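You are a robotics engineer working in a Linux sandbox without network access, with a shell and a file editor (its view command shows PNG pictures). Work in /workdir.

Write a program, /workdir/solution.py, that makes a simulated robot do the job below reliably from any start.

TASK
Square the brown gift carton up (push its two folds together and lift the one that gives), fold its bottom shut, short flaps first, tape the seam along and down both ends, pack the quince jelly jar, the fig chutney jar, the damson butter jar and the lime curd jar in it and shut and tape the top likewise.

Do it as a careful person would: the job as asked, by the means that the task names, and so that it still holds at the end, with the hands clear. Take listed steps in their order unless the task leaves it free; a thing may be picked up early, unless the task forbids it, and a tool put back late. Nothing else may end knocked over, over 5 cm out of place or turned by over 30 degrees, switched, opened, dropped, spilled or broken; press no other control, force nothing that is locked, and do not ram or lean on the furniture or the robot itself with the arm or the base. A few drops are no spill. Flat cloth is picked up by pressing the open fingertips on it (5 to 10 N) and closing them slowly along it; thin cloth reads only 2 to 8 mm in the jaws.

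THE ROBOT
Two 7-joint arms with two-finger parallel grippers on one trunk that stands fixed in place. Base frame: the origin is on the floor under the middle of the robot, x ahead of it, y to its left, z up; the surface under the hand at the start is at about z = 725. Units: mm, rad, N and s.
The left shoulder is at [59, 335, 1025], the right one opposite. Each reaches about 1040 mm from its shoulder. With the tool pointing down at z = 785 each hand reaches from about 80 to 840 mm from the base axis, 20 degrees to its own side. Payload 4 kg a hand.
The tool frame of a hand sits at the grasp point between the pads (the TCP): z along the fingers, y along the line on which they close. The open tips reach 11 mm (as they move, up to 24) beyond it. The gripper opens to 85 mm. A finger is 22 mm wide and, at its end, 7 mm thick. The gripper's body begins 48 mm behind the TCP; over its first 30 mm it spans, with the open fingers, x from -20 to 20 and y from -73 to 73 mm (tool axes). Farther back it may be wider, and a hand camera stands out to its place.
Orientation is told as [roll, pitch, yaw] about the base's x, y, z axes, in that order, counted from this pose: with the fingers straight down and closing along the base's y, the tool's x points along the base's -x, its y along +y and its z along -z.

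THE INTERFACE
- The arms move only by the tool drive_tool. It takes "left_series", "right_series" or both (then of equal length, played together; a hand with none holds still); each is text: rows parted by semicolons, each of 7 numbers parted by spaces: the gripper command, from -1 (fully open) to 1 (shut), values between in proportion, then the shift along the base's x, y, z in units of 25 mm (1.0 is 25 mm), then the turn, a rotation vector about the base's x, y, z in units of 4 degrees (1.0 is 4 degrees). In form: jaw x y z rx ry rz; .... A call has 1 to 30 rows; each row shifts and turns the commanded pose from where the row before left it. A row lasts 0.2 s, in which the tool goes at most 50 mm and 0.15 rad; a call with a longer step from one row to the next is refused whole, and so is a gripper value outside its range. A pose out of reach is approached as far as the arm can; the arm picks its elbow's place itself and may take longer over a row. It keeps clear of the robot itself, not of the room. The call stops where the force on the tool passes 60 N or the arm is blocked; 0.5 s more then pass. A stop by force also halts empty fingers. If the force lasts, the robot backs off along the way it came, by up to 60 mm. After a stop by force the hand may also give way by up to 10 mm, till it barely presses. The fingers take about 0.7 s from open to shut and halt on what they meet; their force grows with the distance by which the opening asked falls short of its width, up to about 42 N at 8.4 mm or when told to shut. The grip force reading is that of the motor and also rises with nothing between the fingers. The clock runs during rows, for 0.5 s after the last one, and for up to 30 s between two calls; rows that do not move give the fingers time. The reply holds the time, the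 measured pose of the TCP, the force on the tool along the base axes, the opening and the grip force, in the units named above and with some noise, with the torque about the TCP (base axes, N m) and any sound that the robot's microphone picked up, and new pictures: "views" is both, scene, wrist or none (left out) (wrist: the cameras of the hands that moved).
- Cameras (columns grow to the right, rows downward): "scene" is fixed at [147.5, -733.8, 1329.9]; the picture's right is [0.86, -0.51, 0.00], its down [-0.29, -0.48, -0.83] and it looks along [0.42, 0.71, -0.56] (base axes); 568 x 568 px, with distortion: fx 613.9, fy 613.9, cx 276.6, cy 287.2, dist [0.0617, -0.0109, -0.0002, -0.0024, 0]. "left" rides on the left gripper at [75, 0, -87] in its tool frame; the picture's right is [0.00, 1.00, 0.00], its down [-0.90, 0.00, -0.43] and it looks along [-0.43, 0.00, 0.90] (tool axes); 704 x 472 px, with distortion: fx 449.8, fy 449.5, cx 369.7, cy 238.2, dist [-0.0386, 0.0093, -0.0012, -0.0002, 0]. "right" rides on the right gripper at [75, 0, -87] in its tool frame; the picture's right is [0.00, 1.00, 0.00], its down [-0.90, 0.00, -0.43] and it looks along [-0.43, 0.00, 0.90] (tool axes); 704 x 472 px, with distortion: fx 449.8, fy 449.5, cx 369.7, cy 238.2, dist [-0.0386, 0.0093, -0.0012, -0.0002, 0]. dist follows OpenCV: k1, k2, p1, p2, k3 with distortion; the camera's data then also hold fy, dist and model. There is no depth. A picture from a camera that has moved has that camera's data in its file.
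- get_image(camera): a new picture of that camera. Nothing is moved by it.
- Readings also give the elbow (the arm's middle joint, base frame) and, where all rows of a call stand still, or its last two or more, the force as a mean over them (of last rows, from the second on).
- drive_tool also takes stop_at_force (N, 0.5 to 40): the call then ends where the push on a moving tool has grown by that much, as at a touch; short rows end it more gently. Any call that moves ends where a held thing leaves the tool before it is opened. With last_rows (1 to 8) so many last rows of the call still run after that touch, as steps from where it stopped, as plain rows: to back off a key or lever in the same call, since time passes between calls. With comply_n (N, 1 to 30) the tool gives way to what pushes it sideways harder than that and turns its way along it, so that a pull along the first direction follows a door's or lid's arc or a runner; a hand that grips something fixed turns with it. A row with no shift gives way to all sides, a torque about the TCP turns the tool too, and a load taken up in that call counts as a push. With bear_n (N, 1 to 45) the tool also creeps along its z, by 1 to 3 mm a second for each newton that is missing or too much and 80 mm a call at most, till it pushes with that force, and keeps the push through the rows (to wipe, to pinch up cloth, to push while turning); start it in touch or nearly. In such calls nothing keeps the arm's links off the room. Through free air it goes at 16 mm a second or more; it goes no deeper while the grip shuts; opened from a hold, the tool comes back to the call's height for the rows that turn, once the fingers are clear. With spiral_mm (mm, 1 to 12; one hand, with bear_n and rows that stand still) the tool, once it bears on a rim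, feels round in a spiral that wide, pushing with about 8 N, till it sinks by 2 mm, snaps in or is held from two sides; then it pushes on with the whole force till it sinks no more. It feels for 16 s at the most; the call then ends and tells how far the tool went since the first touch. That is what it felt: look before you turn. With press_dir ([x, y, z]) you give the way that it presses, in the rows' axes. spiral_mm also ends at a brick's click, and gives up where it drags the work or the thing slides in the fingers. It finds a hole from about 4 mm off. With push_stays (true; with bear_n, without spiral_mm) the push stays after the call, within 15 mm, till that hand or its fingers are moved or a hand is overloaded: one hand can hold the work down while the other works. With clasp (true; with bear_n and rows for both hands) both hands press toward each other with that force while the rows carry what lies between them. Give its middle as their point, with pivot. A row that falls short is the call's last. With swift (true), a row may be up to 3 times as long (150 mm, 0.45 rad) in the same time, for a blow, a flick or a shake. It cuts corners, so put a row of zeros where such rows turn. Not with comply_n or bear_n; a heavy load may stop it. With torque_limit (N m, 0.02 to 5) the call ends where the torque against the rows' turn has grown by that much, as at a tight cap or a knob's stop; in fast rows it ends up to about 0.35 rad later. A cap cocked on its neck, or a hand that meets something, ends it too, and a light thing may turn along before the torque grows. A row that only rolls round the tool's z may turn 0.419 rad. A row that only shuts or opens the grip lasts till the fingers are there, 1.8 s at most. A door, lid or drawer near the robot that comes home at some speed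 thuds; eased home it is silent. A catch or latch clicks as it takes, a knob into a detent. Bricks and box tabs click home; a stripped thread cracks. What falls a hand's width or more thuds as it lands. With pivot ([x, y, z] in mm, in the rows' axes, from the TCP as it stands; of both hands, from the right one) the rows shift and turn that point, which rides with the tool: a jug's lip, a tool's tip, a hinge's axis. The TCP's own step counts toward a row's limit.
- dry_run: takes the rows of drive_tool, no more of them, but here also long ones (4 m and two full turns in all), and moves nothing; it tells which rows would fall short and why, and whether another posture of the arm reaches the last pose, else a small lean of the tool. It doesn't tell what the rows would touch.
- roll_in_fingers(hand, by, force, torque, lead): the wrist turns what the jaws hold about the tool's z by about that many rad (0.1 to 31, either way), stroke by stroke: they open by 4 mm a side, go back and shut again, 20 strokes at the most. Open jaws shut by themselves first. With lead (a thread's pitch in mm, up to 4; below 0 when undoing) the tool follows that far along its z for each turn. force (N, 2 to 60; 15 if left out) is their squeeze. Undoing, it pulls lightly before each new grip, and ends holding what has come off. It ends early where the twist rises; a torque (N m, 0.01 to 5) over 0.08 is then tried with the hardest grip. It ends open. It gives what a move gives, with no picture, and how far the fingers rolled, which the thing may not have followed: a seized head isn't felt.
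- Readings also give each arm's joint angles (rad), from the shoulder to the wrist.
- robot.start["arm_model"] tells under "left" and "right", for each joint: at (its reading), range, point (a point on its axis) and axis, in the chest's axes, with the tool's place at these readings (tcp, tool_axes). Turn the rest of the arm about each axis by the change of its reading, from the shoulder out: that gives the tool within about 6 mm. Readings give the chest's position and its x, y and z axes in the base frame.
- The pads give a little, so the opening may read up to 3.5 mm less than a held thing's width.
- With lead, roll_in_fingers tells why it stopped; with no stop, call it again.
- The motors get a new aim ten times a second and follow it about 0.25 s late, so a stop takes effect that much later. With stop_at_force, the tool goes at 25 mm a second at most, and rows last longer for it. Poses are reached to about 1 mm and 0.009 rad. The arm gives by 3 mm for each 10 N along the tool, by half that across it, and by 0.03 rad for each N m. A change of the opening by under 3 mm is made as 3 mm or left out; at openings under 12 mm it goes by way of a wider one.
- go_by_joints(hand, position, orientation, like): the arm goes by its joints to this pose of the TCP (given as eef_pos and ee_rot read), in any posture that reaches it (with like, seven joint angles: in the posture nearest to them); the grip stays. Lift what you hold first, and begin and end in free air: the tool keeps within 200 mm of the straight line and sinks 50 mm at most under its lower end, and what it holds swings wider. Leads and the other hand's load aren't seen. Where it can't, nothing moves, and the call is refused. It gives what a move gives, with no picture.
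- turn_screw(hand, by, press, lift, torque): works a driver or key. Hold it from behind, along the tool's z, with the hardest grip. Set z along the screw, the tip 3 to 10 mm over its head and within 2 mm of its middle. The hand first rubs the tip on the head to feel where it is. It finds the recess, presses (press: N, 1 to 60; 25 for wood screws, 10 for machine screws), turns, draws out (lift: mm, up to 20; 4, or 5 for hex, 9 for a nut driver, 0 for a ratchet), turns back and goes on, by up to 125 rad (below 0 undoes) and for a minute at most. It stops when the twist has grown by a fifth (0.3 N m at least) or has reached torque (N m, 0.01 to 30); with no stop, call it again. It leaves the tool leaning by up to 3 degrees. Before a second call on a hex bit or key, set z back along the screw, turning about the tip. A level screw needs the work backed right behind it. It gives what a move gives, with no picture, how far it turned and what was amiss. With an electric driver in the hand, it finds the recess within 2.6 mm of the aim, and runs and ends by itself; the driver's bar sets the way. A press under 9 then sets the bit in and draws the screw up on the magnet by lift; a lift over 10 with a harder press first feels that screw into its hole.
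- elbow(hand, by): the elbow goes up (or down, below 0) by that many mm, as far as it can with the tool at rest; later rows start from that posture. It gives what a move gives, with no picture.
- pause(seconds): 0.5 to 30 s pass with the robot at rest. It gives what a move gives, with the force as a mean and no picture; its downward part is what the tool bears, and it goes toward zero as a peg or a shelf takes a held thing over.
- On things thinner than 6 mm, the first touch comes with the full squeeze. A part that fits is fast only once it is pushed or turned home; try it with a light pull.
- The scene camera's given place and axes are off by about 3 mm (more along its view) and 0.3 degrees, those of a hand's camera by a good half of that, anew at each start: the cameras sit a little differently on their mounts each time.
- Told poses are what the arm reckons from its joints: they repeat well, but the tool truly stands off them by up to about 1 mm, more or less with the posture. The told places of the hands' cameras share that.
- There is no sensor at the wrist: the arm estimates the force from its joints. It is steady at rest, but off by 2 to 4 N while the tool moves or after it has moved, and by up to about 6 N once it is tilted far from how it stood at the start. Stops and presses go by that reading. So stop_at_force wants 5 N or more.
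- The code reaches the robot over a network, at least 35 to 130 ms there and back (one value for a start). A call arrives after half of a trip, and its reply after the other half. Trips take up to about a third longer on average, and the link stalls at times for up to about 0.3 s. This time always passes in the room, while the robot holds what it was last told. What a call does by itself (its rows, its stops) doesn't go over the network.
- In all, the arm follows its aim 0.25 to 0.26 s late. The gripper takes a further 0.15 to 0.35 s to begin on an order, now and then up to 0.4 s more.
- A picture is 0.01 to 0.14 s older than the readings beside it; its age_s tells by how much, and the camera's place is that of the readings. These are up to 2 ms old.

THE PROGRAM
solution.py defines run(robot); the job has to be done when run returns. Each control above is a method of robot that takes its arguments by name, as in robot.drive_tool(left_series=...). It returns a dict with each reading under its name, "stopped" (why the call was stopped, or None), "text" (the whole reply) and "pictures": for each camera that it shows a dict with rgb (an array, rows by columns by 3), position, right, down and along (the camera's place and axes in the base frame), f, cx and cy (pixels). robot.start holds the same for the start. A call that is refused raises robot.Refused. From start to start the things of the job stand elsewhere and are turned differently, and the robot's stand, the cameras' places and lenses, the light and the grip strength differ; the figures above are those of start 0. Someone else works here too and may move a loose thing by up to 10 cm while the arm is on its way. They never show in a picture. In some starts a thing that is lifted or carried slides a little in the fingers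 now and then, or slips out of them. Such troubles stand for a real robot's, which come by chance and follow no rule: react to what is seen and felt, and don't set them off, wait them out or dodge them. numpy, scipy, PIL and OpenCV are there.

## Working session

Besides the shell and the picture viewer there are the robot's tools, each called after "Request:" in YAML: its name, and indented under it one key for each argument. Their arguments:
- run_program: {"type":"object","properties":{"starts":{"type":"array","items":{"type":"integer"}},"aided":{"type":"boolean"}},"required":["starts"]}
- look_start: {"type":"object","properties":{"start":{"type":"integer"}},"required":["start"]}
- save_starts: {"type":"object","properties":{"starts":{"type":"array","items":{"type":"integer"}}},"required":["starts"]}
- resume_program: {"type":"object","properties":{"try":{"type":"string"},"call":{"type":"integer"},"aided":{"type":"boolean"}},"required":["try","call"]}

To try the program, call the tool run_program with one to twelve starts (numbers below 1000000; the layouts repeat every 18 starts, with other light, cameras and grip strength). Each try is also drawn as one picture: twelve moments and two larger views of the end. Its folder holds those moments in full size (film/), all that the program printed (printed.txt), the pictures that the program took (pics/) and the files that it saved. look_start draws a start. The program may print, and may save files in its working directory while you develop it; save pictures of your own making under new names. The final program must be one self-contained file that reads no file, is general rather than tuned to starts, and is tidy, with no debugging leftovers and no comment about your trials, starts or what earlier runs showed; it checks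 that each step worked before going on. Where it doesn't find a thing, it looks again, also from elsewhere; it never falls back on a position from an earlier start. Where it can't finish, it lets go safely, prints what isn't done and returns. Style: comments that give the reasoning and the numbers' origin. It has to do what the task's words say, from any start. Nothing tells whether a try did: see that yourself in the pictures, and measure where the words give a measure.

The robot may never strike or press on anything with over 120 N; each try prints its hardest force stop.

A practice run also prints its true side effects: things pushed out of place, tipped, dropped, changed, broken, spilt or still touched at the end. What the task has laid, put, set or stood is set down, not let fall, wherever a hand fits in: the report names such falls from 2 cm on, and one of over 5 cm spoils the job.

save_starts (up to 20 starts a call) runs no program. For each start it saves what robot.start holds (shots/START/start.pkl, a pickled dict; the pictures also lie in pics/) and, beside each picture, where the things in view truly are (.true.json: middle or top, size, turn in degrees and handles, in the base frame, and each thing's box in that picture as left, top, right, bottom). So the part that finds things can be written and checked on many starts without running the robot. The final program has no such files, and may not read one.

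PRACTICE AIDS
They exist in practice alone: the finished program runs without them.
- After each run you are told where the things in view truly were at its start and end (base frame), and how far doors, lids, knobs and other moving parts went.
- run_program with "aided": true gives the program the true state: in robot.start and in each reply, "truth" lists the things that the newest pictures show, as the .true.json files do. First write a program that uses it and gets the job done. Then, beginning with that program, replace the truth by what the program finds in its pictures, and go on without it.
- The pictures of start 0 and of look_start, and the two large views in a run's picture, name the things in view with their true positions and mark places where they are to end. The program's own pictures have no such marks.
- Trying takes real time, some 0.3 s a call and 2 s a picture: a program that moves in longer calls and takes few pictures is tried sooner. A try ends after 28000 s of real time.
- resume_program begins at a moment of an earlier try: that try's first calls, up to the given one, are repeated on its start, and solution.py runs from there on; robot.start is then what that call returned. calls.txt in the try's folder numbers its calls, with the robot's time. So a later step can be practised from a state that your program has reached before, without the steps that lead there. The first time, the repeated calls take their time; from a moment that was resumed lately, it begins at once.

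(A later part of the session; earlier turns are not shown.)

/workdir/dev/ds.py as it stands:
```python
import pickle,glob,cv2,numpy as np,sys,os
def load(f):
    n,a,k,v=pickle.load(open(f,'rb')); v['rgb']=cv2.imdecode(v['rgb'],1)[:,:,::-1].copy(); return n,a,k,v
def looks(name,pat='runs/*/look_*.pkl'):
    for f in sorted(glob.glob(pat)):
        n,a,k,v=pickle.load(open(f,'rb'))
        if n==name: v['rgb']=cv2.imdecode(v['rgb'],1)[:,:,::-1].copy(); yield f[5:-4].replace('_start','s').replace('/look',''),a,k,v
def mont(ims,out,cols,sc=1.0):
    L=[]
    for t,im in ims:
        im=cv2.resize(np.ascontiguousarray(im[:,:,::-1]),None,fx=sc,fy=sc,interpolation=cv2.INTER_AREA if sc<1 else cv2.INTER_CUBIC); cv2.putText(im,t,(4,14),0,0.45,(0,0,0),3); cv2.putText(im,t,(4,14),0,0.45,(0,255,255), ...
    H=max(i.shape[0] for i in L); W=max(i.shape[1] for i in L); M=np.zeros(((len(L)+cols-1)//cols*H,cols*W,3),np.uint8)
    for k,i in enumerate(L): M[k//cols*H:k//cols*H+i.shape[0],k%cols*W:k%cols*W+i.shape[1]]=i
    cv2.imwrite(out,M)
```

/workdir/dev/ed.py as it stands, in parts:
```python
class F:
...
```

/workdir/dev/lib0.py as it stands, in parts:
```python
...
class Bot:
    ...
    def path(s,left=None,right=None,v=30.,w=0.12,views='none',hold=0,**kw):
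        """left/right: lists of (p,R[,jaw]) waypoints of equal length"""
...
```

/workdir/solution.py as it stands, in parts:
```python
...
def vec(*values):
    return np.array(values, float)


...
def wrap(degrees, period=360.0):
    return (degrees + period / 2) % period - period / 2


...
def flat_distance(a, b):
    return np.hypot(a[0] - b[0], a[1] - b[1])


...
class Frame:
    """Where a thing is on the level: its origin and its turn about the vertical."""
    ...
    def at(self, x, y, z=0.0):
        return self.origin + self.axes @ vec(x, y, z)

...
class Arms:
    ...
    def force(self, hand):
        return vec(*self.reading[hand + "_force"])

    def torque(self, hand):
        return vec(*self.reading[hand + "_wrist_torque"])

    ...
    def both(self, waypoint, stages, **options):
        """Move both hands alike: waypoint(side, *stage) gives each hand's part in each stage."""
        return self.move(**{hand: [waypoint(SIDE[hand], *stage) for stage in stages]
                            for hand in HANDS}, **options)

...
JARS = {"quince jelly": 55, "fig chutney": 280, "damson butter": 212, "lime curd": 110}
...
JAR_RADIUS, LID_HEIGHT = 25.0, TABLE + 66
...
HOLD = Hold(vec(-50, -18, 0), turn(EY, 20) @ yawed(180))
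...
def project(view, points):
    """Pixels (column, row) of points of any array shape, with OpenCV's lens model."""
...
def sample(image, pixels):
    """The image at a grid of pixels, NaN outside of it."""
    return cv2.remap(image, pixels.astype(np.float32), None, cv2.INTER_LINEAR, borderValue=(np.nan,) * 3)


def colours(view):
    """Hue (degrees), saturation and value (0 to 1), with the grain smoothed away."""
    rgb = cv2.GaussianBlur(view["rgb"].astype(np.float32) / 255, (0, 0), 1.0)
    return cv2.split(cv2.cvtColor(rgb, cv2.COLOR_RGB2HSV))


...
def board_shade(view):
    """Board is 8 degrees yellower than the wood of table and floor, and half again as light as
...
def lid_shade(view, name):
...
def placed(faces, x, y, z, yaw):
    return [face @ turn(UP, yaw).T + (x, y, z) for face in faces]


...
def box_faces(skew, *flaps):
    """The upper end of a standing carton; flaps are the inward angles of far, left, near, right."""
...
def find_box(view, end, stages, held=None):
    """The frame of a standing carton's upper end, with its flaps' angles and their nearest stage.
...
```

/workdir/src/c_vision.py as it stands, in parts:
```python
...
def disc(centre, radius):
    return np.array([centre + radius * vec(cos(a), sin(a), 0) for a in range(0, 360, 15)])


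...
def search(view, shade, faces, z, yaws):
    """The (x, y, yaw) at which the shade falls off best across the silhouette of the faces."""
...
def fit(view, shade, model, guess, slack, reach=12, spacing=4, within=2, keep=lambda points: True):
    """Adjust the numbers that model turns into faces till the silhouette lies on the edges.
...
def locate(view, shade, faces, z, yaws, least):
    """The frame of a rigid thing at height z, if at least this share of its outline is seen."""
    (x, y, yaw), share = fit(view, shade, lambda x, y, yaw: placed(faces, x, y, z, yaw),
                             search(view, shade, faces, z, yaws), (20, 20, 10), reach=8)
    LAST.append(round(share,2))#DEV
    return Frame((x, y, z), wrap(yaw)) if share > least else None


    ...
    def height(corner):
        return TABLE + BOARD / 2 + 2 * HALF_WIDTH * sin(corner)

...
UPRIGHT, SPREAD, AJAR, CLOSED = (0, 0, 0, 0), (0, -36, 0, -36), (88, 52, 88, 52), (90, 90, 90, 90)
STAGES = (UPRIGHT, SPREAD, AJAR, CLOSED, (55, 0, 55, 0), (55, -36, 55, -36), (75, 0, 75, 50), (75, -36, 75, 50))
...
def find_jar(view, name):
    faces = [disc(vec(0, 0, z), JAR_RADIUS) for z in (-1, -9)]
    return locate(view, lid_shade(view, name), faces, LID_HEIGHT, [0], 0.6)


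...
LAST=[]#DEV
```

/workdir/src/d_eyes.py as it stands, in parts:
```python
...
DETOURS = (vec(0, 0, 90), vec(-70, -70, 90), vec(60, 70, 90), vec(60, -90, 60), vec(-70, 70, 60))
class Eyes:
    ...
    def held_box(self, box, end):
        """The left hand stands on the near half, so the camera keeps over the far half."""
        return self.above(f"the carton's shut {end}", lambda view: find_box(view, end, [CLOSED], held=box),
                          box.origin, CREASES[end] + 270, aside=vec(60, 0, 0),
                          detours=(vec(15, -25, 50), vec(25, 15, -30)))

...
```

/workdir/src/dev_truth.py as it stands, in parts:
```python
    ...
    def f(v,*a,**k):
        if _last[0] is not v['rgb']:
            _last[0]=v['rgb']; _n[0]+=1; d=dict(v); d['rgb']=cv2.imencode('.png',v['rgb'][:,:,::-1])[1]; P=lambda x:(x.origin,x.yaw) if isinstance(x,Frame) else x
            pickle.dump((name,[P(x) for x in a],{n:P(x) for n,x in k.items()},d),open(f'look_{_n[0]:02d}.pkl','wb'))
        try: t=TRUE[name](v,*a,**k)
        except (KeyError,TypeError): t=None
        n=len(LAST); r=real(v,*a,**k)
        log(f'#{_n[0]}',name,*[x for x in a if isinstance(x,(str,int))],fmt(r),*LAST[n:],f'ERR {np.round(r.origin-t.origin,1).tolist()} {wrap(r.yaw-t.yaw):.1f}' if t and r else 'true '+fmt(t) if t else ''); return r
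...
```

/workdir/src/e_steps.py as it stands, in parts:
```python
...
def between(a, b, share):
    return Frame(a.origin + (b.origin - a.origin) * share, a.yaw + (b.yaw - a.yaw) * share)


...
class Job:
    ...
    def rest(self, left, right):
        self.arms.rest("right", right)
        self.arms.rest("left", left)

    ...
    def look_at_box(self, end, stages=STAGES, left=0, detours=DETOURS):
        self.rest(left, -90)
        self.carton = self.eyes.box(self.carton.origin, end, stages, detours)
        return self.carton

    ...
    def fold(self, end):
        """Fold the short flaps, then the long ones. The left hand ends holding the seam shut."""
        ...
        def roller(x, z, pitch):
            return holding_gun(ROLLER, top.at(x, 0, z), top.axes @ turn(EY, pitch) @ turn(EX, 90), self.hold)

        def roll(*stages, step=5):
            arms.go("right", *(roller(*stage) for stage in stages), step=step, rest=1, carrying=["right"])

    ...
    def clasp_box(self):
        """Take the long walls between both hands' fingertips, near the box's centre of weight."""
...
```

View /workdir/tmp/m.png

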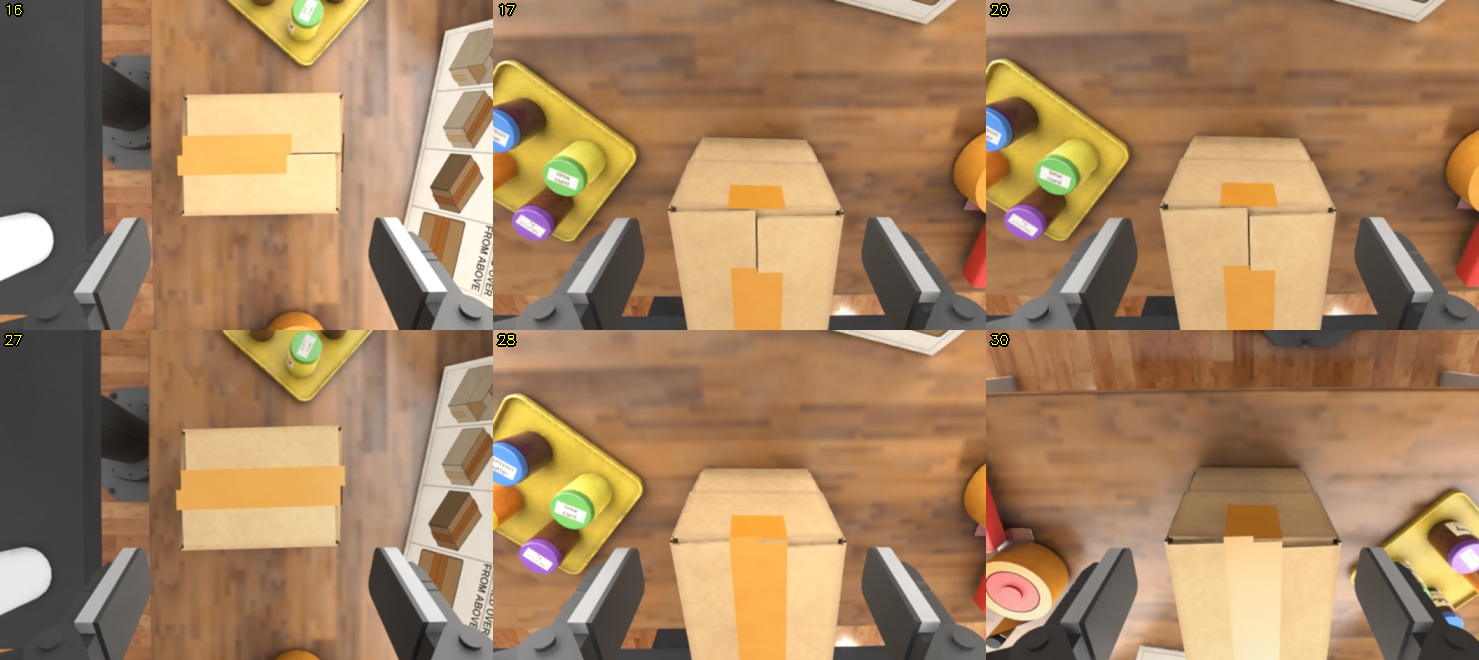

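```bash
cd /workdir; for s in 0 2 3; do echo "-- $s"; grep -E 'roll_tape:(1175|1176|1178|1182|1186|1188)|find_slide' runs/055_start$s/log.txt | sed -E 's/L\*?\([^)]*\) F[^ ]* w[0-9.]* //; s/roll_tape://; s/ w[0-9.]+//' | cut -c1-100; done | awk '{printf "%s | ", $0; if (NR%3==0) print ""}'; echo; for s in 051_start58 051_start36; do grep -E 'roll_tape' runs/$s/log.txt | sed -E 's/L\*?\([^)]*\) F[^ ]* w[0-9.]* //; s/roll_tape://; s/ w[0-9.]+//' | cut -c1-100 | sed -n 8,18p; done
```

```text
-- 0 | #14 find_slide [ 0.46 -2.71 -0.28] 1.0  | #15 find_slide [ 1.78 -2.08  0.58] 1.0  | 
[148] 334 1175 R*(635,-210,1043) F7,2,-10 Ty-1.31 | [149] 336 1175 R*(634,-210,1056) F7,2,-10 Ty-1.22 heard: rip | [150] 337 1175 R*(635,-210,1065) F8,2,-10 Ty-1.26 | 
[151] 342 1176 R*(580,-208,1096) F3,3,-10 Ty-0.07 | [152] 344 1178 R*(564,-208,1096) F3,2,-7 Ty-0.07 | [153] 345 1178 R*(540,-207,1095) F1,3,-10 Ty0.04 | 
[154] 347 1178 R*(514,-206,1096) F3,4,-9 Ty-0.21 | [155] 350 1182 R(515,-206,1097) F4,4,-3 Ty-0.01 heard: snap, rip | [162] 360 1186 R*(439,-203,1097) F2,3,-2 Ty-0.22 heard: rip | 
[163] 363 1186 R*(365,-200,1085) F4,3,-1 Ty-0.55 heard: rip, rip | [164] 366 1186 R*(308,-198,1069) F3,1,-1 Ty-0.68 heard: rip | [165] 370 1186 R*(244,-195,1037) F3,1,-2 Ty-0.74 heard: rip, rip | 
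[166] 373 1186 R*(197,-194,995) F2,1,-2 Ty-0.8 heard: rip | [167] 376 1188 R*(172,-194,980) F3,2,-8 Ty0.29 | #25 find_slide [ 1.4  -2.72 -0.13] 1.0  | 
#26 find_slide [ 2.79 -2.24  0.44] 1.0  | [244] 550 1175 R*(639,-192,1045) F8,4,-10 Ty-1.29 | [245] 551 1175 R*(640,-193,1057) F7,3,-9 Ty-1.14 heard: rip | 
[246] 553 1175 R*(639,-192,1067) F8,3,-11 Ty-1.2 | [247] 558 1176 R*(584,-192,1096) F3,3,-7 Ty-0.09 | [248] 559 1178 R*(569,-194,1097) F2,3,-6 Ty-0.04 heard: rip | 
[249] 561 1178 R*(544,-194,1097) F2,2,-5 Ty0.02 heard: rip | [250] 563 1178 R*(519,-194,1097) F2,3,-6 Ty-0.11 heard: rip | [251] 566 1182 R(519,-194,1097) F3,1,-4 Ty-0.11 heard: rip | 
[260] 577 1186 R*(443,-195,1098) F5,2,-1 Ty-0.37 heard: rip | [261] 580 1186 R*(369,-196,1085) F4,2,1 Ty-0.53 heard: rip, rip | [262] 583 1186 R*(313,-198,1069) F5,3,-1 Ty-0.65 heard: rip | 
[263] 586 1186 R*(248,-199,1037) F2,1,-2 Ty-0.78 heard: rip, rip | [264] 590 1186 R*(202,-201,996) F4,1,-3 Ty-0.54 heard: rip | [265] 593 1188 R*(176,-200,980) F4,1,-8 Ty0.24 | 
#52 find_slide [-0.16 -3.25  1.52] 1.0  | #53 find_slide [ 1.46 -1.96  0.79] 1.0  | [483] 1155 1175 R*(646,-196,977) F8,3,-11 Ty-1.23 | 
[484] 1156 1175 R*(646,-196,989) F9,4,-10 Ty-1.22 heard: rip | [485] 1158 1175 R*(646,-196,998) F7,2,-10 Ty-1.17 | [486] 1163 1176 R*(588,-197,1029) F2,2,-5 Ty0.08 heard: rip | 
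[487] 1164 1178 R*(572,-197,1029) F3,3,-2 Ty0.19 | [488] 1166 1178 R*(547,-199,1029) F4,3,-3 Ty-0.05 heard: rip | [489] 1168 1178 R*(522,-200,1029) F2,3,-3 Ty0.14 heard: rip | 
[490] 1170 1182 R(522,-200,1029) F2,4,-3 Ty0.15 | [497] 1180 1186 R*(447,-202,1031) F3,1,2 Ty-0.28 heard: rip, rip | [498] 1183 1186 R*(372,-204,1018) F3,2,2 Ty-0.64 heard: rip | 
[499] 1186 1186 R*(316,-207,1001) F2,2,1 Ty-0.64 heard: rip, rip | [500] 1189 1186 R*(251,-209,969) F3,-0,-0 Ty-0.73 heard: rip | [501] 1192 1186 R*(207,-211,928) F2,1,0 Ty-0.62 heard: rip | 
[502] 1196 1188 R*(181,-211,912) F3,-0,-8 Ty0.37 | -- 2 | #16 find_slide [ 1.69 -1.87 -1.4 ] 1.0  | 
#17 find_slide [ 2.46 -2.42  2.77] 1.0  | [168] 386 1175 R*(642,-211,1044) F3,2,-1 Ty-1.0 | [169] 387 1175 R*(642,-211,1056) F2,2,-0 Ty-0.89 | 
[170] 388 1175 R*(642,-211,1066) F2,2,-0 Ty-0.86 heard: rip | [171] 394 1176 R*(588,-208,1096) F-2,1,2 Ty-0.08 | [172] 395 1178 R*(572,-207,1096) F-2,2,2 Ty-0.02 | 
[173] 397 1178 R*(547,-206,1096) F-1,2,3 Ty-0.02 heard: rip | [174] 399 1178 R*(522,-206,1096) F-0,2,3 Ty-0.07 heard: rip | [175] 401 1182 R(522,-206,1096) F-0,1,3 Ty0.04 heard: rip | 
[183] 412 1186 R*(446,-203,1098) F-2,4,7 Ty-0.09 heard: rip | [184] 415 1186 R*(373,-201,1085) F-2,2,7 Ty-0.57 heard: rip | [185] 418 1186 R*(316,-198,1069) F-1,3,7 Ty-0.69 heard: rip, rip | 
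[186] 421 1186 R*(252,-196,1037) F-2,0,3 Ty-0.65 heard: rip, rip | [187] 424 1186 R*(206,-194,996) F-1,1,4 Ty-0.85 heard: rip | [188] 428 1188 R*(180,-193,981) F-2,2,-1 Ty0.09 | 
-- 3 | #17 find_slide [-2.15 -2.78  2.37] 1.0  | #18 find_slide [ 0.7  -3.84  4.49] 1.0  | 
[168] 374 1175 R*(640,-210,1045) F6,2,-5 Ty-1.05 | [169] 376 1175 R*(641,-210,1058) F6,2,-6 Ty-0.93 heard: rip | [170] 377 1175 R*(640,-209,1068) F6,1,-6 Ty-1.07 | 
[171] 382 1176 R*(583,-207,1097) F5,3,-4 Ty-0.22 | [172] 384 1178 R*(566,-207,1098) F3,2,-2 Ty-0.16 | [173] 385 1178 R*(542,-206,1098) F3,2,-2 Ty-0.09 heard: rip | 
[174] 387 1178 R*(516,-205,1098) F4,3,1 Ty-0.22 heard: rip | [175] 390 1182 R(516,-205,1097) F3,2,-2 Ty-0.21 heard: rip | [183] 401 1186 R*(440,-202,1099) F3,3,-0 Ty-0.25 heard: rip | 
[184] 404 1186 R*(364,-199,1086) F4,4,4 Ty-0.6 heard: rip, rip | [185] 407 1186 R*(308,-198,1071) F2,4,2 Ty-0.75 heard: rip | [186] 410 1186 R*(242,-194,1039) F3,2,0 Ty-0.62 heard: rip, rip | 
[187] 413 1186 R*(195,-193,998) F2,2,2 Ty-0.95 heard: rip | [188] 417 1188 R*(170,-192,982) F1,3,-4 Ty-0.07 | #45 find_slide [-1.52 -3.42  3.19] 1.0  | 
#46 find_slide [ 0.82 -3.94  4.68] 1.0  | [411] 987 1175 R*(644,-203,977) F8,3,-6 Ty-1.35 | [412] 988 1175 R*(644,-204,989) F6,2,-6 Ty-1.28 heard: rip | 
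[413] 990 1175 R*(644,-203,999) F7,3,-5 Ty-1.3 | [414] 995 1176 R*(589,-203,1029) F2,2,-4 Ty-0.24 | [415] 996 1178 R*(573,-202,1029) F2,3,-3 Ty-0.22 | 
[416] 998 1178 R*(548,-202,1029) F3,3,-1 Ty-0.21 heard: rip | [417] 1000 1178 R*(523,-202,1029) F3,2,-1 Ty0.0 heard: rip | [418] 1002 1182 R(523,-203,1029) F3,3,0 Ty-0.05 | 
[425] 1012 1186 R*(446,-203,1030) F5,2,2 Ty-0.52 heard: rip, rip | [426] 1015 1186 R*(370,-202,1017) F2,3,3 Ty-0.57 heard: rip | [427] 1018 1186 R*(314,-202,1001) F4,3,3 Ty-1.0 heard: rip, rip | 
[428] 1021 1186 R*(250,-202,969) F3,3,2 Ty-0.85 heard: rip | [429] 1024 1186 R*(203,-202,928) F2,2,-0 Ty-0.53 heard: rip | [430] 1028 1188 R*(178,-202,913) F2,3,-5 Ty0.0 | 

[135] 304 704 R*(637,-208,1044) F7,-2,-4 Ty-0.87 heard: rip
[136] 306 704 R*(637,-208,1055) F6,-2,-5 Ty-0.84
[137] 307 704 R*(637,-208,1065) F5,-2,-5 Ty-0.78 heard: rip
[138] 312 705 R*(584,-206,1097) F6,-4,4 Ty-0.2 heard: rip
[139] 313 707 R*(568,-205,1098) F3,-2,5 Ty0.14
[140] 315 707 R*(543,-204,1097) F3,-1,6 Ty0.11 heard: rip
[141] 317 707 R*(518,-203,1097) F4,-2,5 Ty0.0 heard: rip
[142] 320 711 R(518,-203,1097) F2,-2,4 Ty0.15
[143] 322 712 R(518,-202,1097) F2,-2,4 Ty0.19
[144] 322 712 R(518,-202,1097) F2,-2,4 Ty0.17
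[145] 323 712 R(518,-203,1097) F2,-2,4 Ty0.16
[135] 304 704 R*(634,-208,1043) F5,-5,-4 Ty-0.96 heard: rip
[136] 306 704 R*(634,-207,1056) F3,-5,-4 Ty-0.92
[137] 307 704 R*(634,-207,1065) F3,-5,-4 Ty-0.81 heard: rip
[138] 312 705 R*(581,-205,1098) F1,-4,4 Ty0.37 heard: rip
[139] 314 707 R*(565,-204,1098) F0,-4,4 Ty0.24
[140] 316 707 R*(540,-204,1098) F1,-3,5 Ty0.24 heard: rip
[141] 317 707 R*(515,-202,1098) F-0,-3,6 Ty0.38 heard: rip
[142] 320 711 R(515,-203,1098) F-0,-3,6 Ty0.47
[143] 321 712 R(515,-202,1098) F-0,-3,6 Ty0.47
[144] 322 712 R(515,-202,1098) F-0,-3,6 Ty0.46
[145] 323 712 R(515,-202,1098) F-0,-3,6 Ty0.47
```

```bash
cd /workdir; grep -n -A12 'def roll_tape\|start = roller' tmp/src_ctx6a/e_steps.py | grep -n 'roller(\|roll(' | head; ls tmp | tr '\n' ' ' | cut -c1-1500; ls shots | head -30 | tr '\n' ' '; ls runs/00* -d | tr '\n' ' '
```

```text
6:324-        def roller(x, z, pitch):
9:327-        def roll(*stages, step=5):
10:328-            arms.go("right", *(roller(*stage) for stage in stages), step=step, rest=1, carrying=["right"])
12:330:        start = roller(130, 60, 100)
14:332-        arms.go("right", roller(128, -41, 104), roller(118, -41, 104), step=20, rest=2, carrying=["right"])
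17:335-            roll((x, -41, 104))
21:339-            roll((x, z, 104), step=4)
22:340-        roll((104, -3, 102), (109, 2, 102), (108, 9, 102), (101, 14, 100), (93, 14, 95), (91, 10, 90), step=4)
24:342-            roll((x, 10, 90), step=6)
a.png joints.txt log.txt m.png m2.png sc0.png sc1.png sc2.png snap.png src_ctx6a sv_carton.png sv_gun.png sv_gun2.png sv_jars.png sv_jars2.png tail.py 
0 1 10 11 12 13 14 15 16 17 2 3 4 5 6 7 8 9 runs/002_start1 runs/003_start3 runs/004_start17 runs/005_start17 runs/006_start17 runs/007_start17 runs/008_start17 runs/009_start17 
```

```bash
cd /workdir; for r in 002_start1 003_start3 004_start17 005_start17; do ls runs/$r runs/$r/pics | tr '\n' ' '; echo; done; python - <<'E'
import cv2
im=cv2.imread('runs/055_start2/film/00_0s.png'); print(im.shape)
E
```

```text
runs/002_start1: pics  runs/002_start1/pics: 000_left.json 000_left.png 000_right.json 000_right.png 000_scene.json 000_scene.png 
runs/003_start3: calls.txt film film.png pics printed.txt solution.py  runs/003_start3/pics: 000_left.json 000_left.png 000_right.json 000_right.png 000_scene.json 000_scene.png 001_right.json 001_right.png 002_right.json 002_right.png 003_right.json 003_right.png 005_right.json 005_right.png 006_right.json 006_right.png 007_right.json 007_right.png 010_right.json 010_right.png 012_right.json 012_right.png 014_left.json 014_left.png 016_left.json 016_left.png 
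runs/004_start17: calls.txt film film.png pics printed.txt solution.py  runs/004_start17/pics: 000_left.json 000_left.png 000_right.json 000_right.png 000_scene.json 000_scene.png 001_left.json 001_left.png 001_right.json 001_right.png 001_scene.json 001_scene.png 005_left.json 005_left.png 005_right.json 005_right.png 005_scene.json 005_scene.png 014_scene.json 014_scene.png 017_scene.json 017_scene.png 019_scene.json 019_scene.png 023_scene.json 023_scene.png 
runs/005_start17: calls.txt film film.png pics printed.txt solution.py  runs/005_start17/pics: 000_left.json 000_left.png 000_right.json 000_right.png 000_scene.json 000_scene.png 002_left.json 002_left.png 002_right.json 002_right.png 036_scene.json 036_scene.png 037_left.json 037_left.png 038_right.json 038_right.png 
(400, 640, 3)
```

```bash
cd /workdir; python - <<'E'
import sys; sys.path.insert(0,'dev')
from ds import *
ims=[(f[-13:],cv2.imread(f)[:,:,::-1]) for f in sorted(glob.glob('runs/003_start3/pics/0[01]*_right.png'))[1:]]
mont(ims,'tmp/m.png',4,0.55)
E
```

```text
(no output)
```

View /workdir/tmp/m.png

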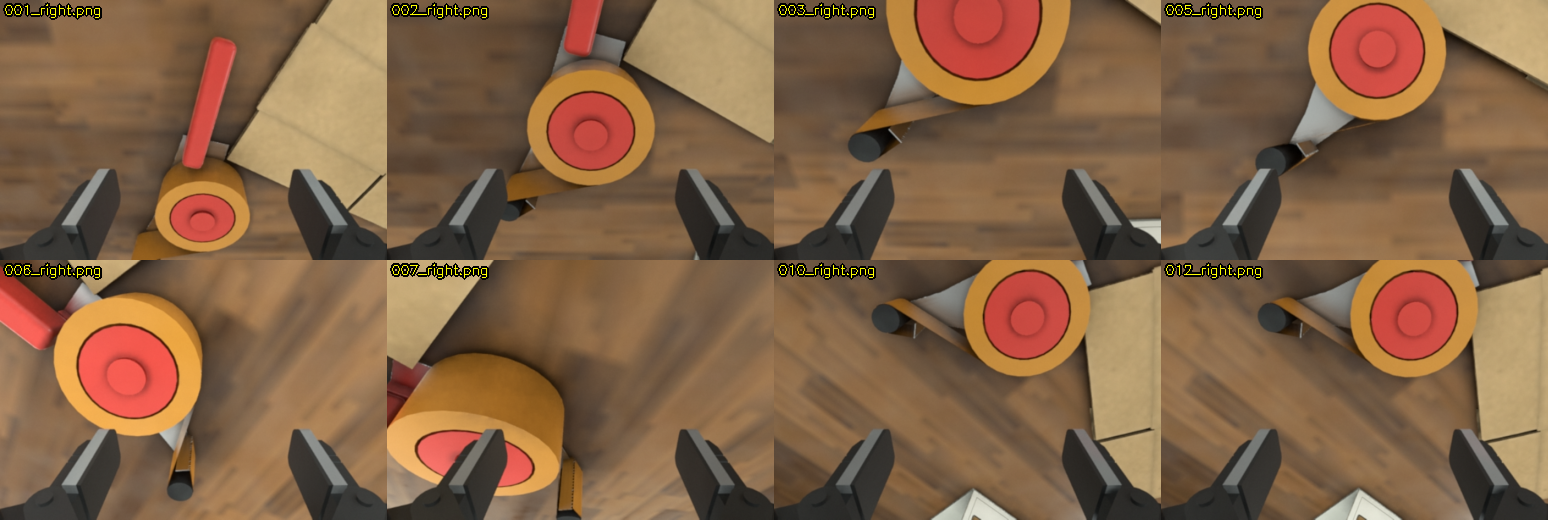

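```bash
cd /workdir; python - <<'E'
import sys; sys.path.insert(0,'dev')
from ds import *
ims=[]
for s in (2,3,5,7):
    im=cv2.imread(glob.glob(f'shots/{s}/pics/*scene.png')[0])[:,:,::-1]; ims.append((str(s),im[100:560,268:568]))
mont(ims,'tmp/m.png',4,1.4)
E
```

```text
(no output)
```

View /workdir/tmp/m.png

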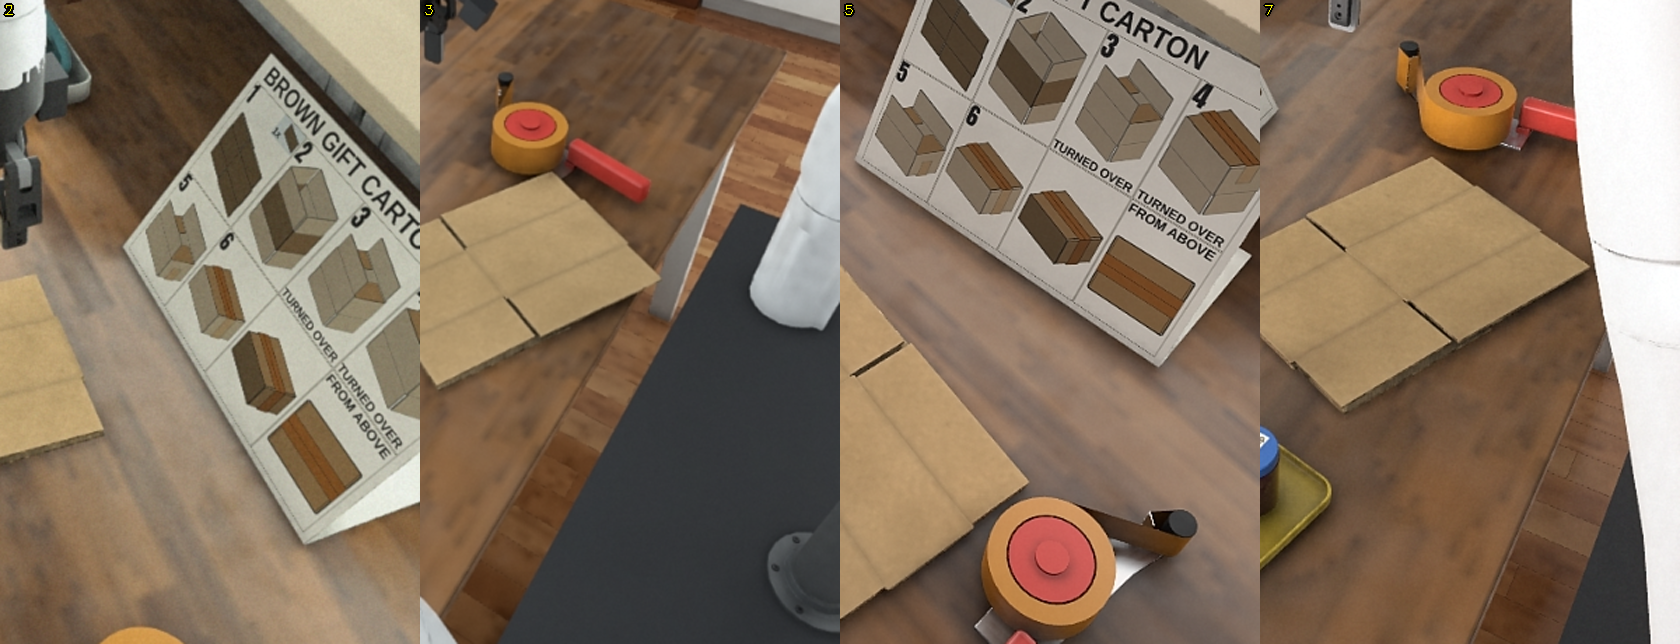

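```bash
cd /workdir; cat > dev/tlen.py <<'E'
import sys; sys.path.insert(0,'dev'); sys.path.insert(0,'.')
from ds import *
import solution as S
for f in sorted(glob.glob(sys.argv[1])):
    n,a,k,v=pickle.load(open(f,'rb'))
    if n!='find_tape': continue
    v['rgb']=cv2.imdecode(v['rgb'],1)[:,:,::-1].copy()
    if v['along'][2]<-0.97: continue
    box=S.Frame(*a[0]); side=a[1]; zs=np.arange(2,94,2)
    rows=np.array([[box.at(side*98.75,y,-z) for y in (-48,-9,9,48)] for z in zs])
    blue=1-S.sample(S.colours(v)[1],S.project(v,rows)); t=blue[:,1:3].max(1)<0.9*blue[:,::3].mean(1)
    print(f[5:],side,'top' if box.origin[2]<850 else 'bot',''.join('#' if x else '.' for x in t), zs[np.argmin(t[3:])+3] if not t[3:].all() else 94)
E
python dev/tlen.py 'runs/055*/look_*.pkl'
```

```text
055_start0/look_17.pkl 1 bot ###################........................... 40
055_start0/look_20.pkl 1 bot #####################......................... 44
055_start0/look_28.pkl 1 bot ####################.......................... 42
055_start0/look_30.pkl -1 bot #############################................. 60
055_start0/look_55.pkl 1 top ############################################## 94
055_start0/look_57.pkl -1 top .############################################# 94
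055_start2/look_19.pkl 1 bot ###################........................... 40
055_start2/look_21.pkl -1 bot ##############################................ 62
055_start3/look_20.pkl 1 bot ####################.......................... 42
055_start3/look_22.pkl -1 bot ##############################................ 62
055_start3/look_48.pkl 1 top ############################################## 94
055_start3/look_50.pkl -1 top ############################################## 94
```

```bash
cd /workdir; python - <<'E'
import sys; sys.path.insert(0,'dev'); sys.path.insert(0,'.')
from ds import *
import solution as S
ims=[]
g=lambda s:np.dstack([np.clip(s/s.max()*255,0,255).astype(np.uint8)]*3)
for f in ('055_start2/look_02','055_start3/look_29','055_start3/look_28'):
    n,a,k,v=load(f'runs/{f}.pkl'); ims+= [(f,v['rgb']),('',g(S.lid_shade(v,'quince jelly')))]
n,a,k,v=load('runs/055_start2/look_25.pkl'); b=S.find_box(v,'top',[S.UPRIGHT]); im=v['rgb'].copy()
for face in S.placed(S.box_faces(-3,*b.flaps),*b.origin,b.yaw): cv2.polylines(im,[np.round(S.project(v,face)*16).astype(np.int32)],True,(255,0,0),1,cv2.LINE_AA,4)
ims+=[('box',im),('',g(S.board_shade(v)))]
mont(ims,'tmp/m.png',4,0.6)
E
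```

```text
(no output)
```

View /workdir/tmp/m.png

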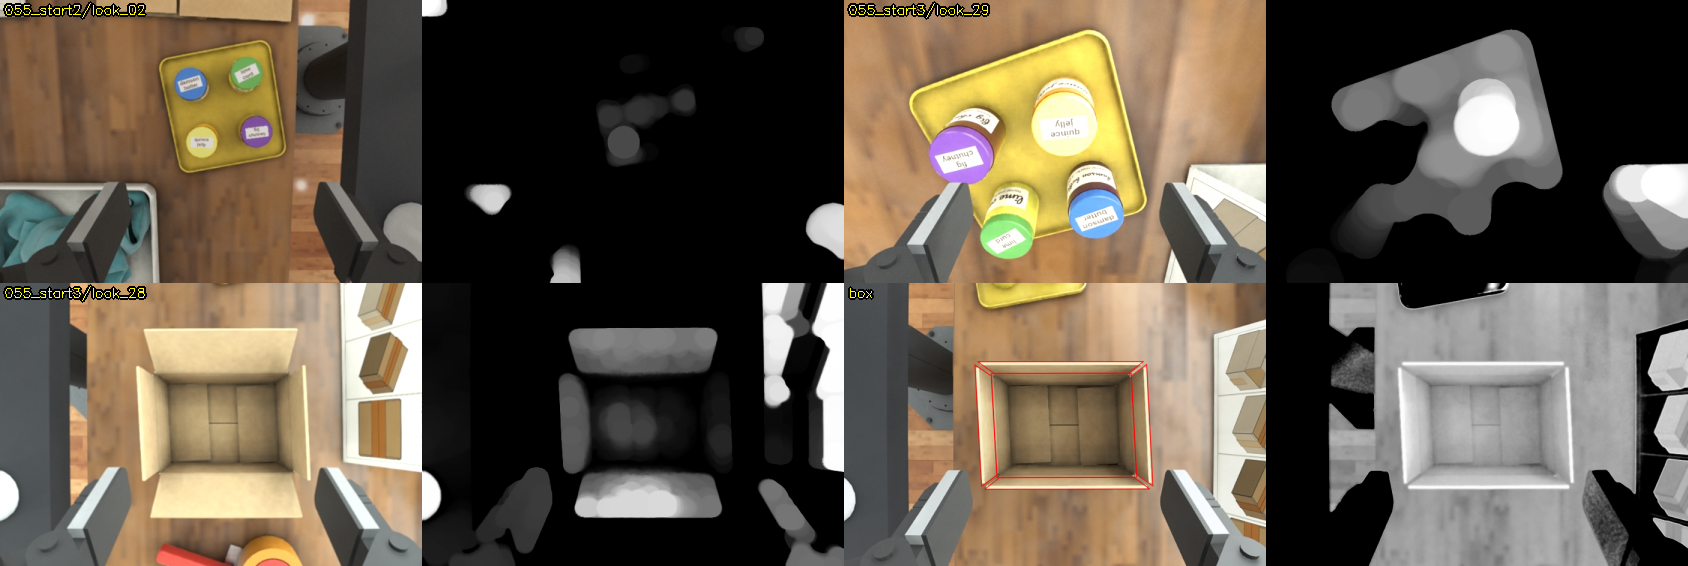

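```bash
cd /workdir; cp -r src tmp/src_ctx7a; cat dev/ed.py; cat > tmp/e1.py <<'E'
exec(open('/workdir/dev/ed.py').read())
r=F('c_vision.py')
r('''    """The (x, y, yaw) at which the shade falls off best across the silhouette of the faces."""''',
  '''    """Yields the (x, y, yaw) at which the shade falls off best across the silhouette of the faces."""''')
r('''    best = (-np.inf,)
    for yaw in yaws:''','''    matches = []
    for yaw in yaws:''')
r('''        match = sum(cv2.filter2D(f, -1, o, borderType=cv2.BORDER_CONSTANT) for f, o in zip(fall, outline))
        _, score, _, (column, row) = cv2.minMaxLoc(match)
        best = max(best, (score, *ground[row, column, :2], yaw))
    return best[1:]
''','''        matches.append(sum(cv2.filter2D(f, -1, o, borderType=cv2.BORDER_CONSTANT) for f, o in zip(fall, outline)))
    best, best_yaw = np.max(matches, axis=0), np.argmax(matches, axis=0)
    for _ in range(4):
        cell = np.unravel_index(best.argmax(), best.shape)
        yield (*ground[cell][:2], yaws[best_yaw[cell]])
        best[np.linalg.norm(cells - cells[cell], axis=2) < 30] = -np.inf
''')
r.between('def locate(','def find_flat','''def locate(view, shade, faces, z, yaws, least, plausible=lambda frame: True):
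    """The frame of a rigid thing at height z, if at least this share of its outline is seen."""
    best = None
    for guess in search(view, shade, faces, z, yaws):
        (x, y, yaw), share = fit(view, shade, lambda x, y, yaw: placed(faces, x, y, z, yaw), guess,
                                 (20, 20, 10), reach=8)
        frame = Frame((x, y, z), wrap(yaw))
        if share > least and plausible(frame):
            best, least = frame, share + 0.05
        LAST.append(round(share,2))#DEV
    return best


''')
r('''(*search(view, shade, faces(corner), height(corner), range(-30, 31, 3)), corner),''',
  '''(*next(search(view, shade, faces(corner), height(corner), range(-30, 31, 3))), corner),''')
r('''else search(view, shade, box_faces(skew, *stage), z, range(-42, 43, 3)))''','''else next(search(view, shade, box_faces(skew, *stage), z, range(-42, 43, 3))))''')
r('for z in range(12, 41, 4)]),','for z in range(12, 35, 2)]),')
r("one end wall's upper 40 mm","one end wall's upper 35 mm")
r.between('def find_jar(','def find_tray','''def find_jar(view, name):
    hue, saturation, _ = colours(view)

    def is_lid(lid):
        """A ring of the lid's colour round a white label."""
        ring, middle = project(view, np.array([disc(lid.origin, 21), disc(lid.origin, 7)]))[:, None]
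        return (np.mean((np.abs(wrap(sample(hue, ring) - JARS[name])) < 28) & (sample(saturation, ring) > 0.12)) > 0.6
                and np.median(sample(saturation, middle)) < 0.6 * np.median(sample(saturation, ring)))

    faces = [disc(vec(0, 0, z), JAR_RADIUS) for z in (-1, -9)]
    return locate(view, lid_shade(view, name), faces, LID_HEIGHT, [0], 0.5, is_lid)


''')
r=F('d_eyes.py')
r('def box(self, near, end, stages=STAGES, detours=DETOURS):','def box(self, near, end, stages, detours=DETOURS):')
r=F('e_steps.py')
r('''        self.hold = HOLD
        self.pushed''','''        self.hold = HOLD
        self.stages = [UPRIGHT]  # how the flaps of the carton's upper end may stand
        self.pushed''')
r('return self.look_at_box("bottom", [UPRIGHT], detours=())','return self.look_at_box("bottom", detours=())')
r('''        self.look_at_box("bottom", [UPRIGHT])
''','''        self.look_at_box("bottom")
''')
r('def look_at_box(self, end, stages=STAGES, left=0, detours=DETOURS):','def look_at_box(self, end, left=0, detours=DETOURS):')
r('end, stages, detours)\n        return self.carton','end, self.stages, detours)\n        return self.carton')
r('''            self.fold(end)
''','''            self.stages = STAGES
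            self.fold(end)
''')
r('''        self.carton = self.eyes.held_box(box, end)
''','''        self.stages = [AJAR, CLOSED]
        self.carton = self.eyes.held_box(box, end)
''')
r('self.look_at_box(end, [AJAR, CLOSED], left=90)','self.look_at_box(end, left=90)')
r('''                return self.look_at_box("top", [UPRIGHT], detours=())
        box = self.look_at_box("bottom", [CLOSED], left=90)
        self.rest(90, -90)
        start, self.turned = self.clasp_box(), True
''','''                return self.look_at_box("top", detours=())
        self.stages = [CLOSED]
        box = self.look_at_box("bottom", left=90)
        self.rest(90, -90)
        start = self.clasp_box()
        self.turned, self.stages = True, [UPRIGHT]
''')
r('self.look_at_box("top", [UPRIGHT], left=90)','self.look_at_box("top", left=90)')
r('''        arms.both(inside, [(-20, 58, 90), (-20, 58)])''','''        self.stages = [UPRIGHT, SPREAD]
        arms.both(inside, [(-20, 58, 90), (-20, 58)])''')
r('self.look_at_box("top", [UPRIGHT, SPREAD], left=270)','self.look_at_box("top", left=270)')
r('self.look_at_box("top", [SPREAD], left=yaw - box.yaw)','self.look_at_box("top", left=yaw - box.yaw)')
r('roller(130, -38, 104), roller(122, -38, 104)','roller(130, -43, 104), roller(122, -43, 104)')
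r('roll((x, -38, 104))','roll((x, -43, 104))')
r('for z in (-28, -16, -6):','for z in (-30, -18, -6):')
r('''        unloaded, firm = arms.torque("right")[1], 0
''','''        unloaded, weight, firm, sink = arms.torque("right")[1], arms.force("right")[2], 0, 0
''')
r('''(93, 14, 95), (91, 10, 90), step=4)
        for x in (75, 50, 25):
            roll((x, 10, 90), step=6)
''','''(93, 14, 95), (91, 10, 90), step=4)

        def along_seam(*stages):
            """The roller sinks or rises, within a few mm, so as to bear with 6 to 14 N."""
            nonlocal sink
            for x, z, pitch in stages:
                roll((x, z - sink, pitch), step=6)
                while arms.force("right")[2] - weight < 6 and sink < 7:
                    sink += 1.2
                    roll((x, z - sink, pitch))
                sink -= 1.2 * (arms.force("right")[2] - weight > 14)

        along_seam(*((x, 9, 90) for x in (91, 70, 48, 25)))
''')
r('''        for stage in ((0, 8.5, 75), (-25, 6.5, 60), (-50, 5, 50), (-75, 5, 35), (-90, 5, 20)):
            roll(stage, step=6)
''','''        along_seam((0, 8.5, 75), (-25, 7, 60), (-50, 5.5, 50), (-75, 5.5, 35), (-90, 5, 20))
''')
E
python tmp/e1.py && ./mk.sh '' && cat > dev/tj.py <<'E'
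import sys; sys.path.insert(0,'dev'); sys.path.insert(0,'.')
from ds import *
import solution as S
bad=0;n_=0;err=[]
for f in sorted(glob.glob(sys.argv[1])):
    n,a,k,v=load(f)
    if not(n in('find_jar','find_tray') or n=='find_box' and a[0]=='top' and 'held' not in k): continue
    for name in S.JARS:
        S.LAST.clear(); j=S.find_jar(v,name); t=v['truth'].get(name+' jar'); n_+=1
        if t:
            p=S.project(v,S.vec(*t['centre'][:2],791)); vis=40<p[0]<664 and 40<p[1]<380 and np.hypot(*(np.array(t['centre'][:2])-(v['position'][:2]+np.array(v['along'][:2])*(791-v['position'][2])/v['along'][2])))<110
        if j and (not t or S.flat_distance(j.origin,t['centre'])>6): print('FALSE',f,name,j.origin.round(),t and t['centre'],S.LAST)
        elif j: err.append(j.origin[:2]-t['centre'][:2])
        elif t and vis and t['tilt']<5: print('MISS',f,n,name,p.round(),S.LAST)
print(n_,len(err),np.std(err,0))
E
python dev/tj.py 'runs/05[15]*/look_*.pkl' 2>&1 | tail -30
```

```text
class F:
    def __init__(s,f): s.f='/workdir/src/'+f; s.s=open(s.f).read()
    def __call__(s,a,b):
        assert s.s.count(a)==1,(s.s.count(a),a); s.s=s.s.replace(a,b); open(s.f,'w').write(s.s); return s
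    def between(s,a,b,new):
        i=s.s.index(a); j=s.s.index(b,i) if b else len(s.s); s.s=s.s[:i]+new+s.s[j:]; open(s.f,'w').write(s.s); return s
MISS runs/051_start30/look_17.pkl find_jar fig chutney [522.  60.] [0.69, 0.0, 0.0, 0.0]
MISS runs/055_start0/look_40.pkl find_jar lime curd [201.  66.] [0.43, 0.0, 0.0, 0.0]
MISS runs/055_start0/look_43.pkl find_jar lime curd [209.  76.] [0.43, 0.0, 0.0, 0.0]
MISS runs/055_start0/look_54.pkl find_box quince jelly [372. 274.] [0.42, 0.43, 0.43, 0.33]
MISS runs/055_start0/look_54.pkl find_box fig chutney [368. 192.] [0.0, 0.0, 0.0, 0.0]
MISS runs/055_start0/look_54.pkl find_box damson butter [422. 233.] [0.0, 0.0, 0.0, 0.0]
MISS runs/055_start0/look_54.pkl find_box lime curd [319. 234.] [0.0, 0.0, 0.0, 0.0]
MISS runs/055_start3/look_47.pkl find_box quince jelly [373. 275.] [0.49, 0.22, 0.48, 0.46]
MISS runs/055_start3/look_47.pkl find_box fig chutney [370. 192.] [0.0, 0.0, 0.0, 0.0]
MISS runs/055_start3/look_47.pkl find_box damson butter [422. 233.] [0.0, 0.0, 0.0, 0.0]
MISS runs/055_start3/look_47.pkl find_box lime curd [323. 234.] [0.0, 0.0, 0.0, 0.0]
420 196 [1.12745565 0.96834429]
```

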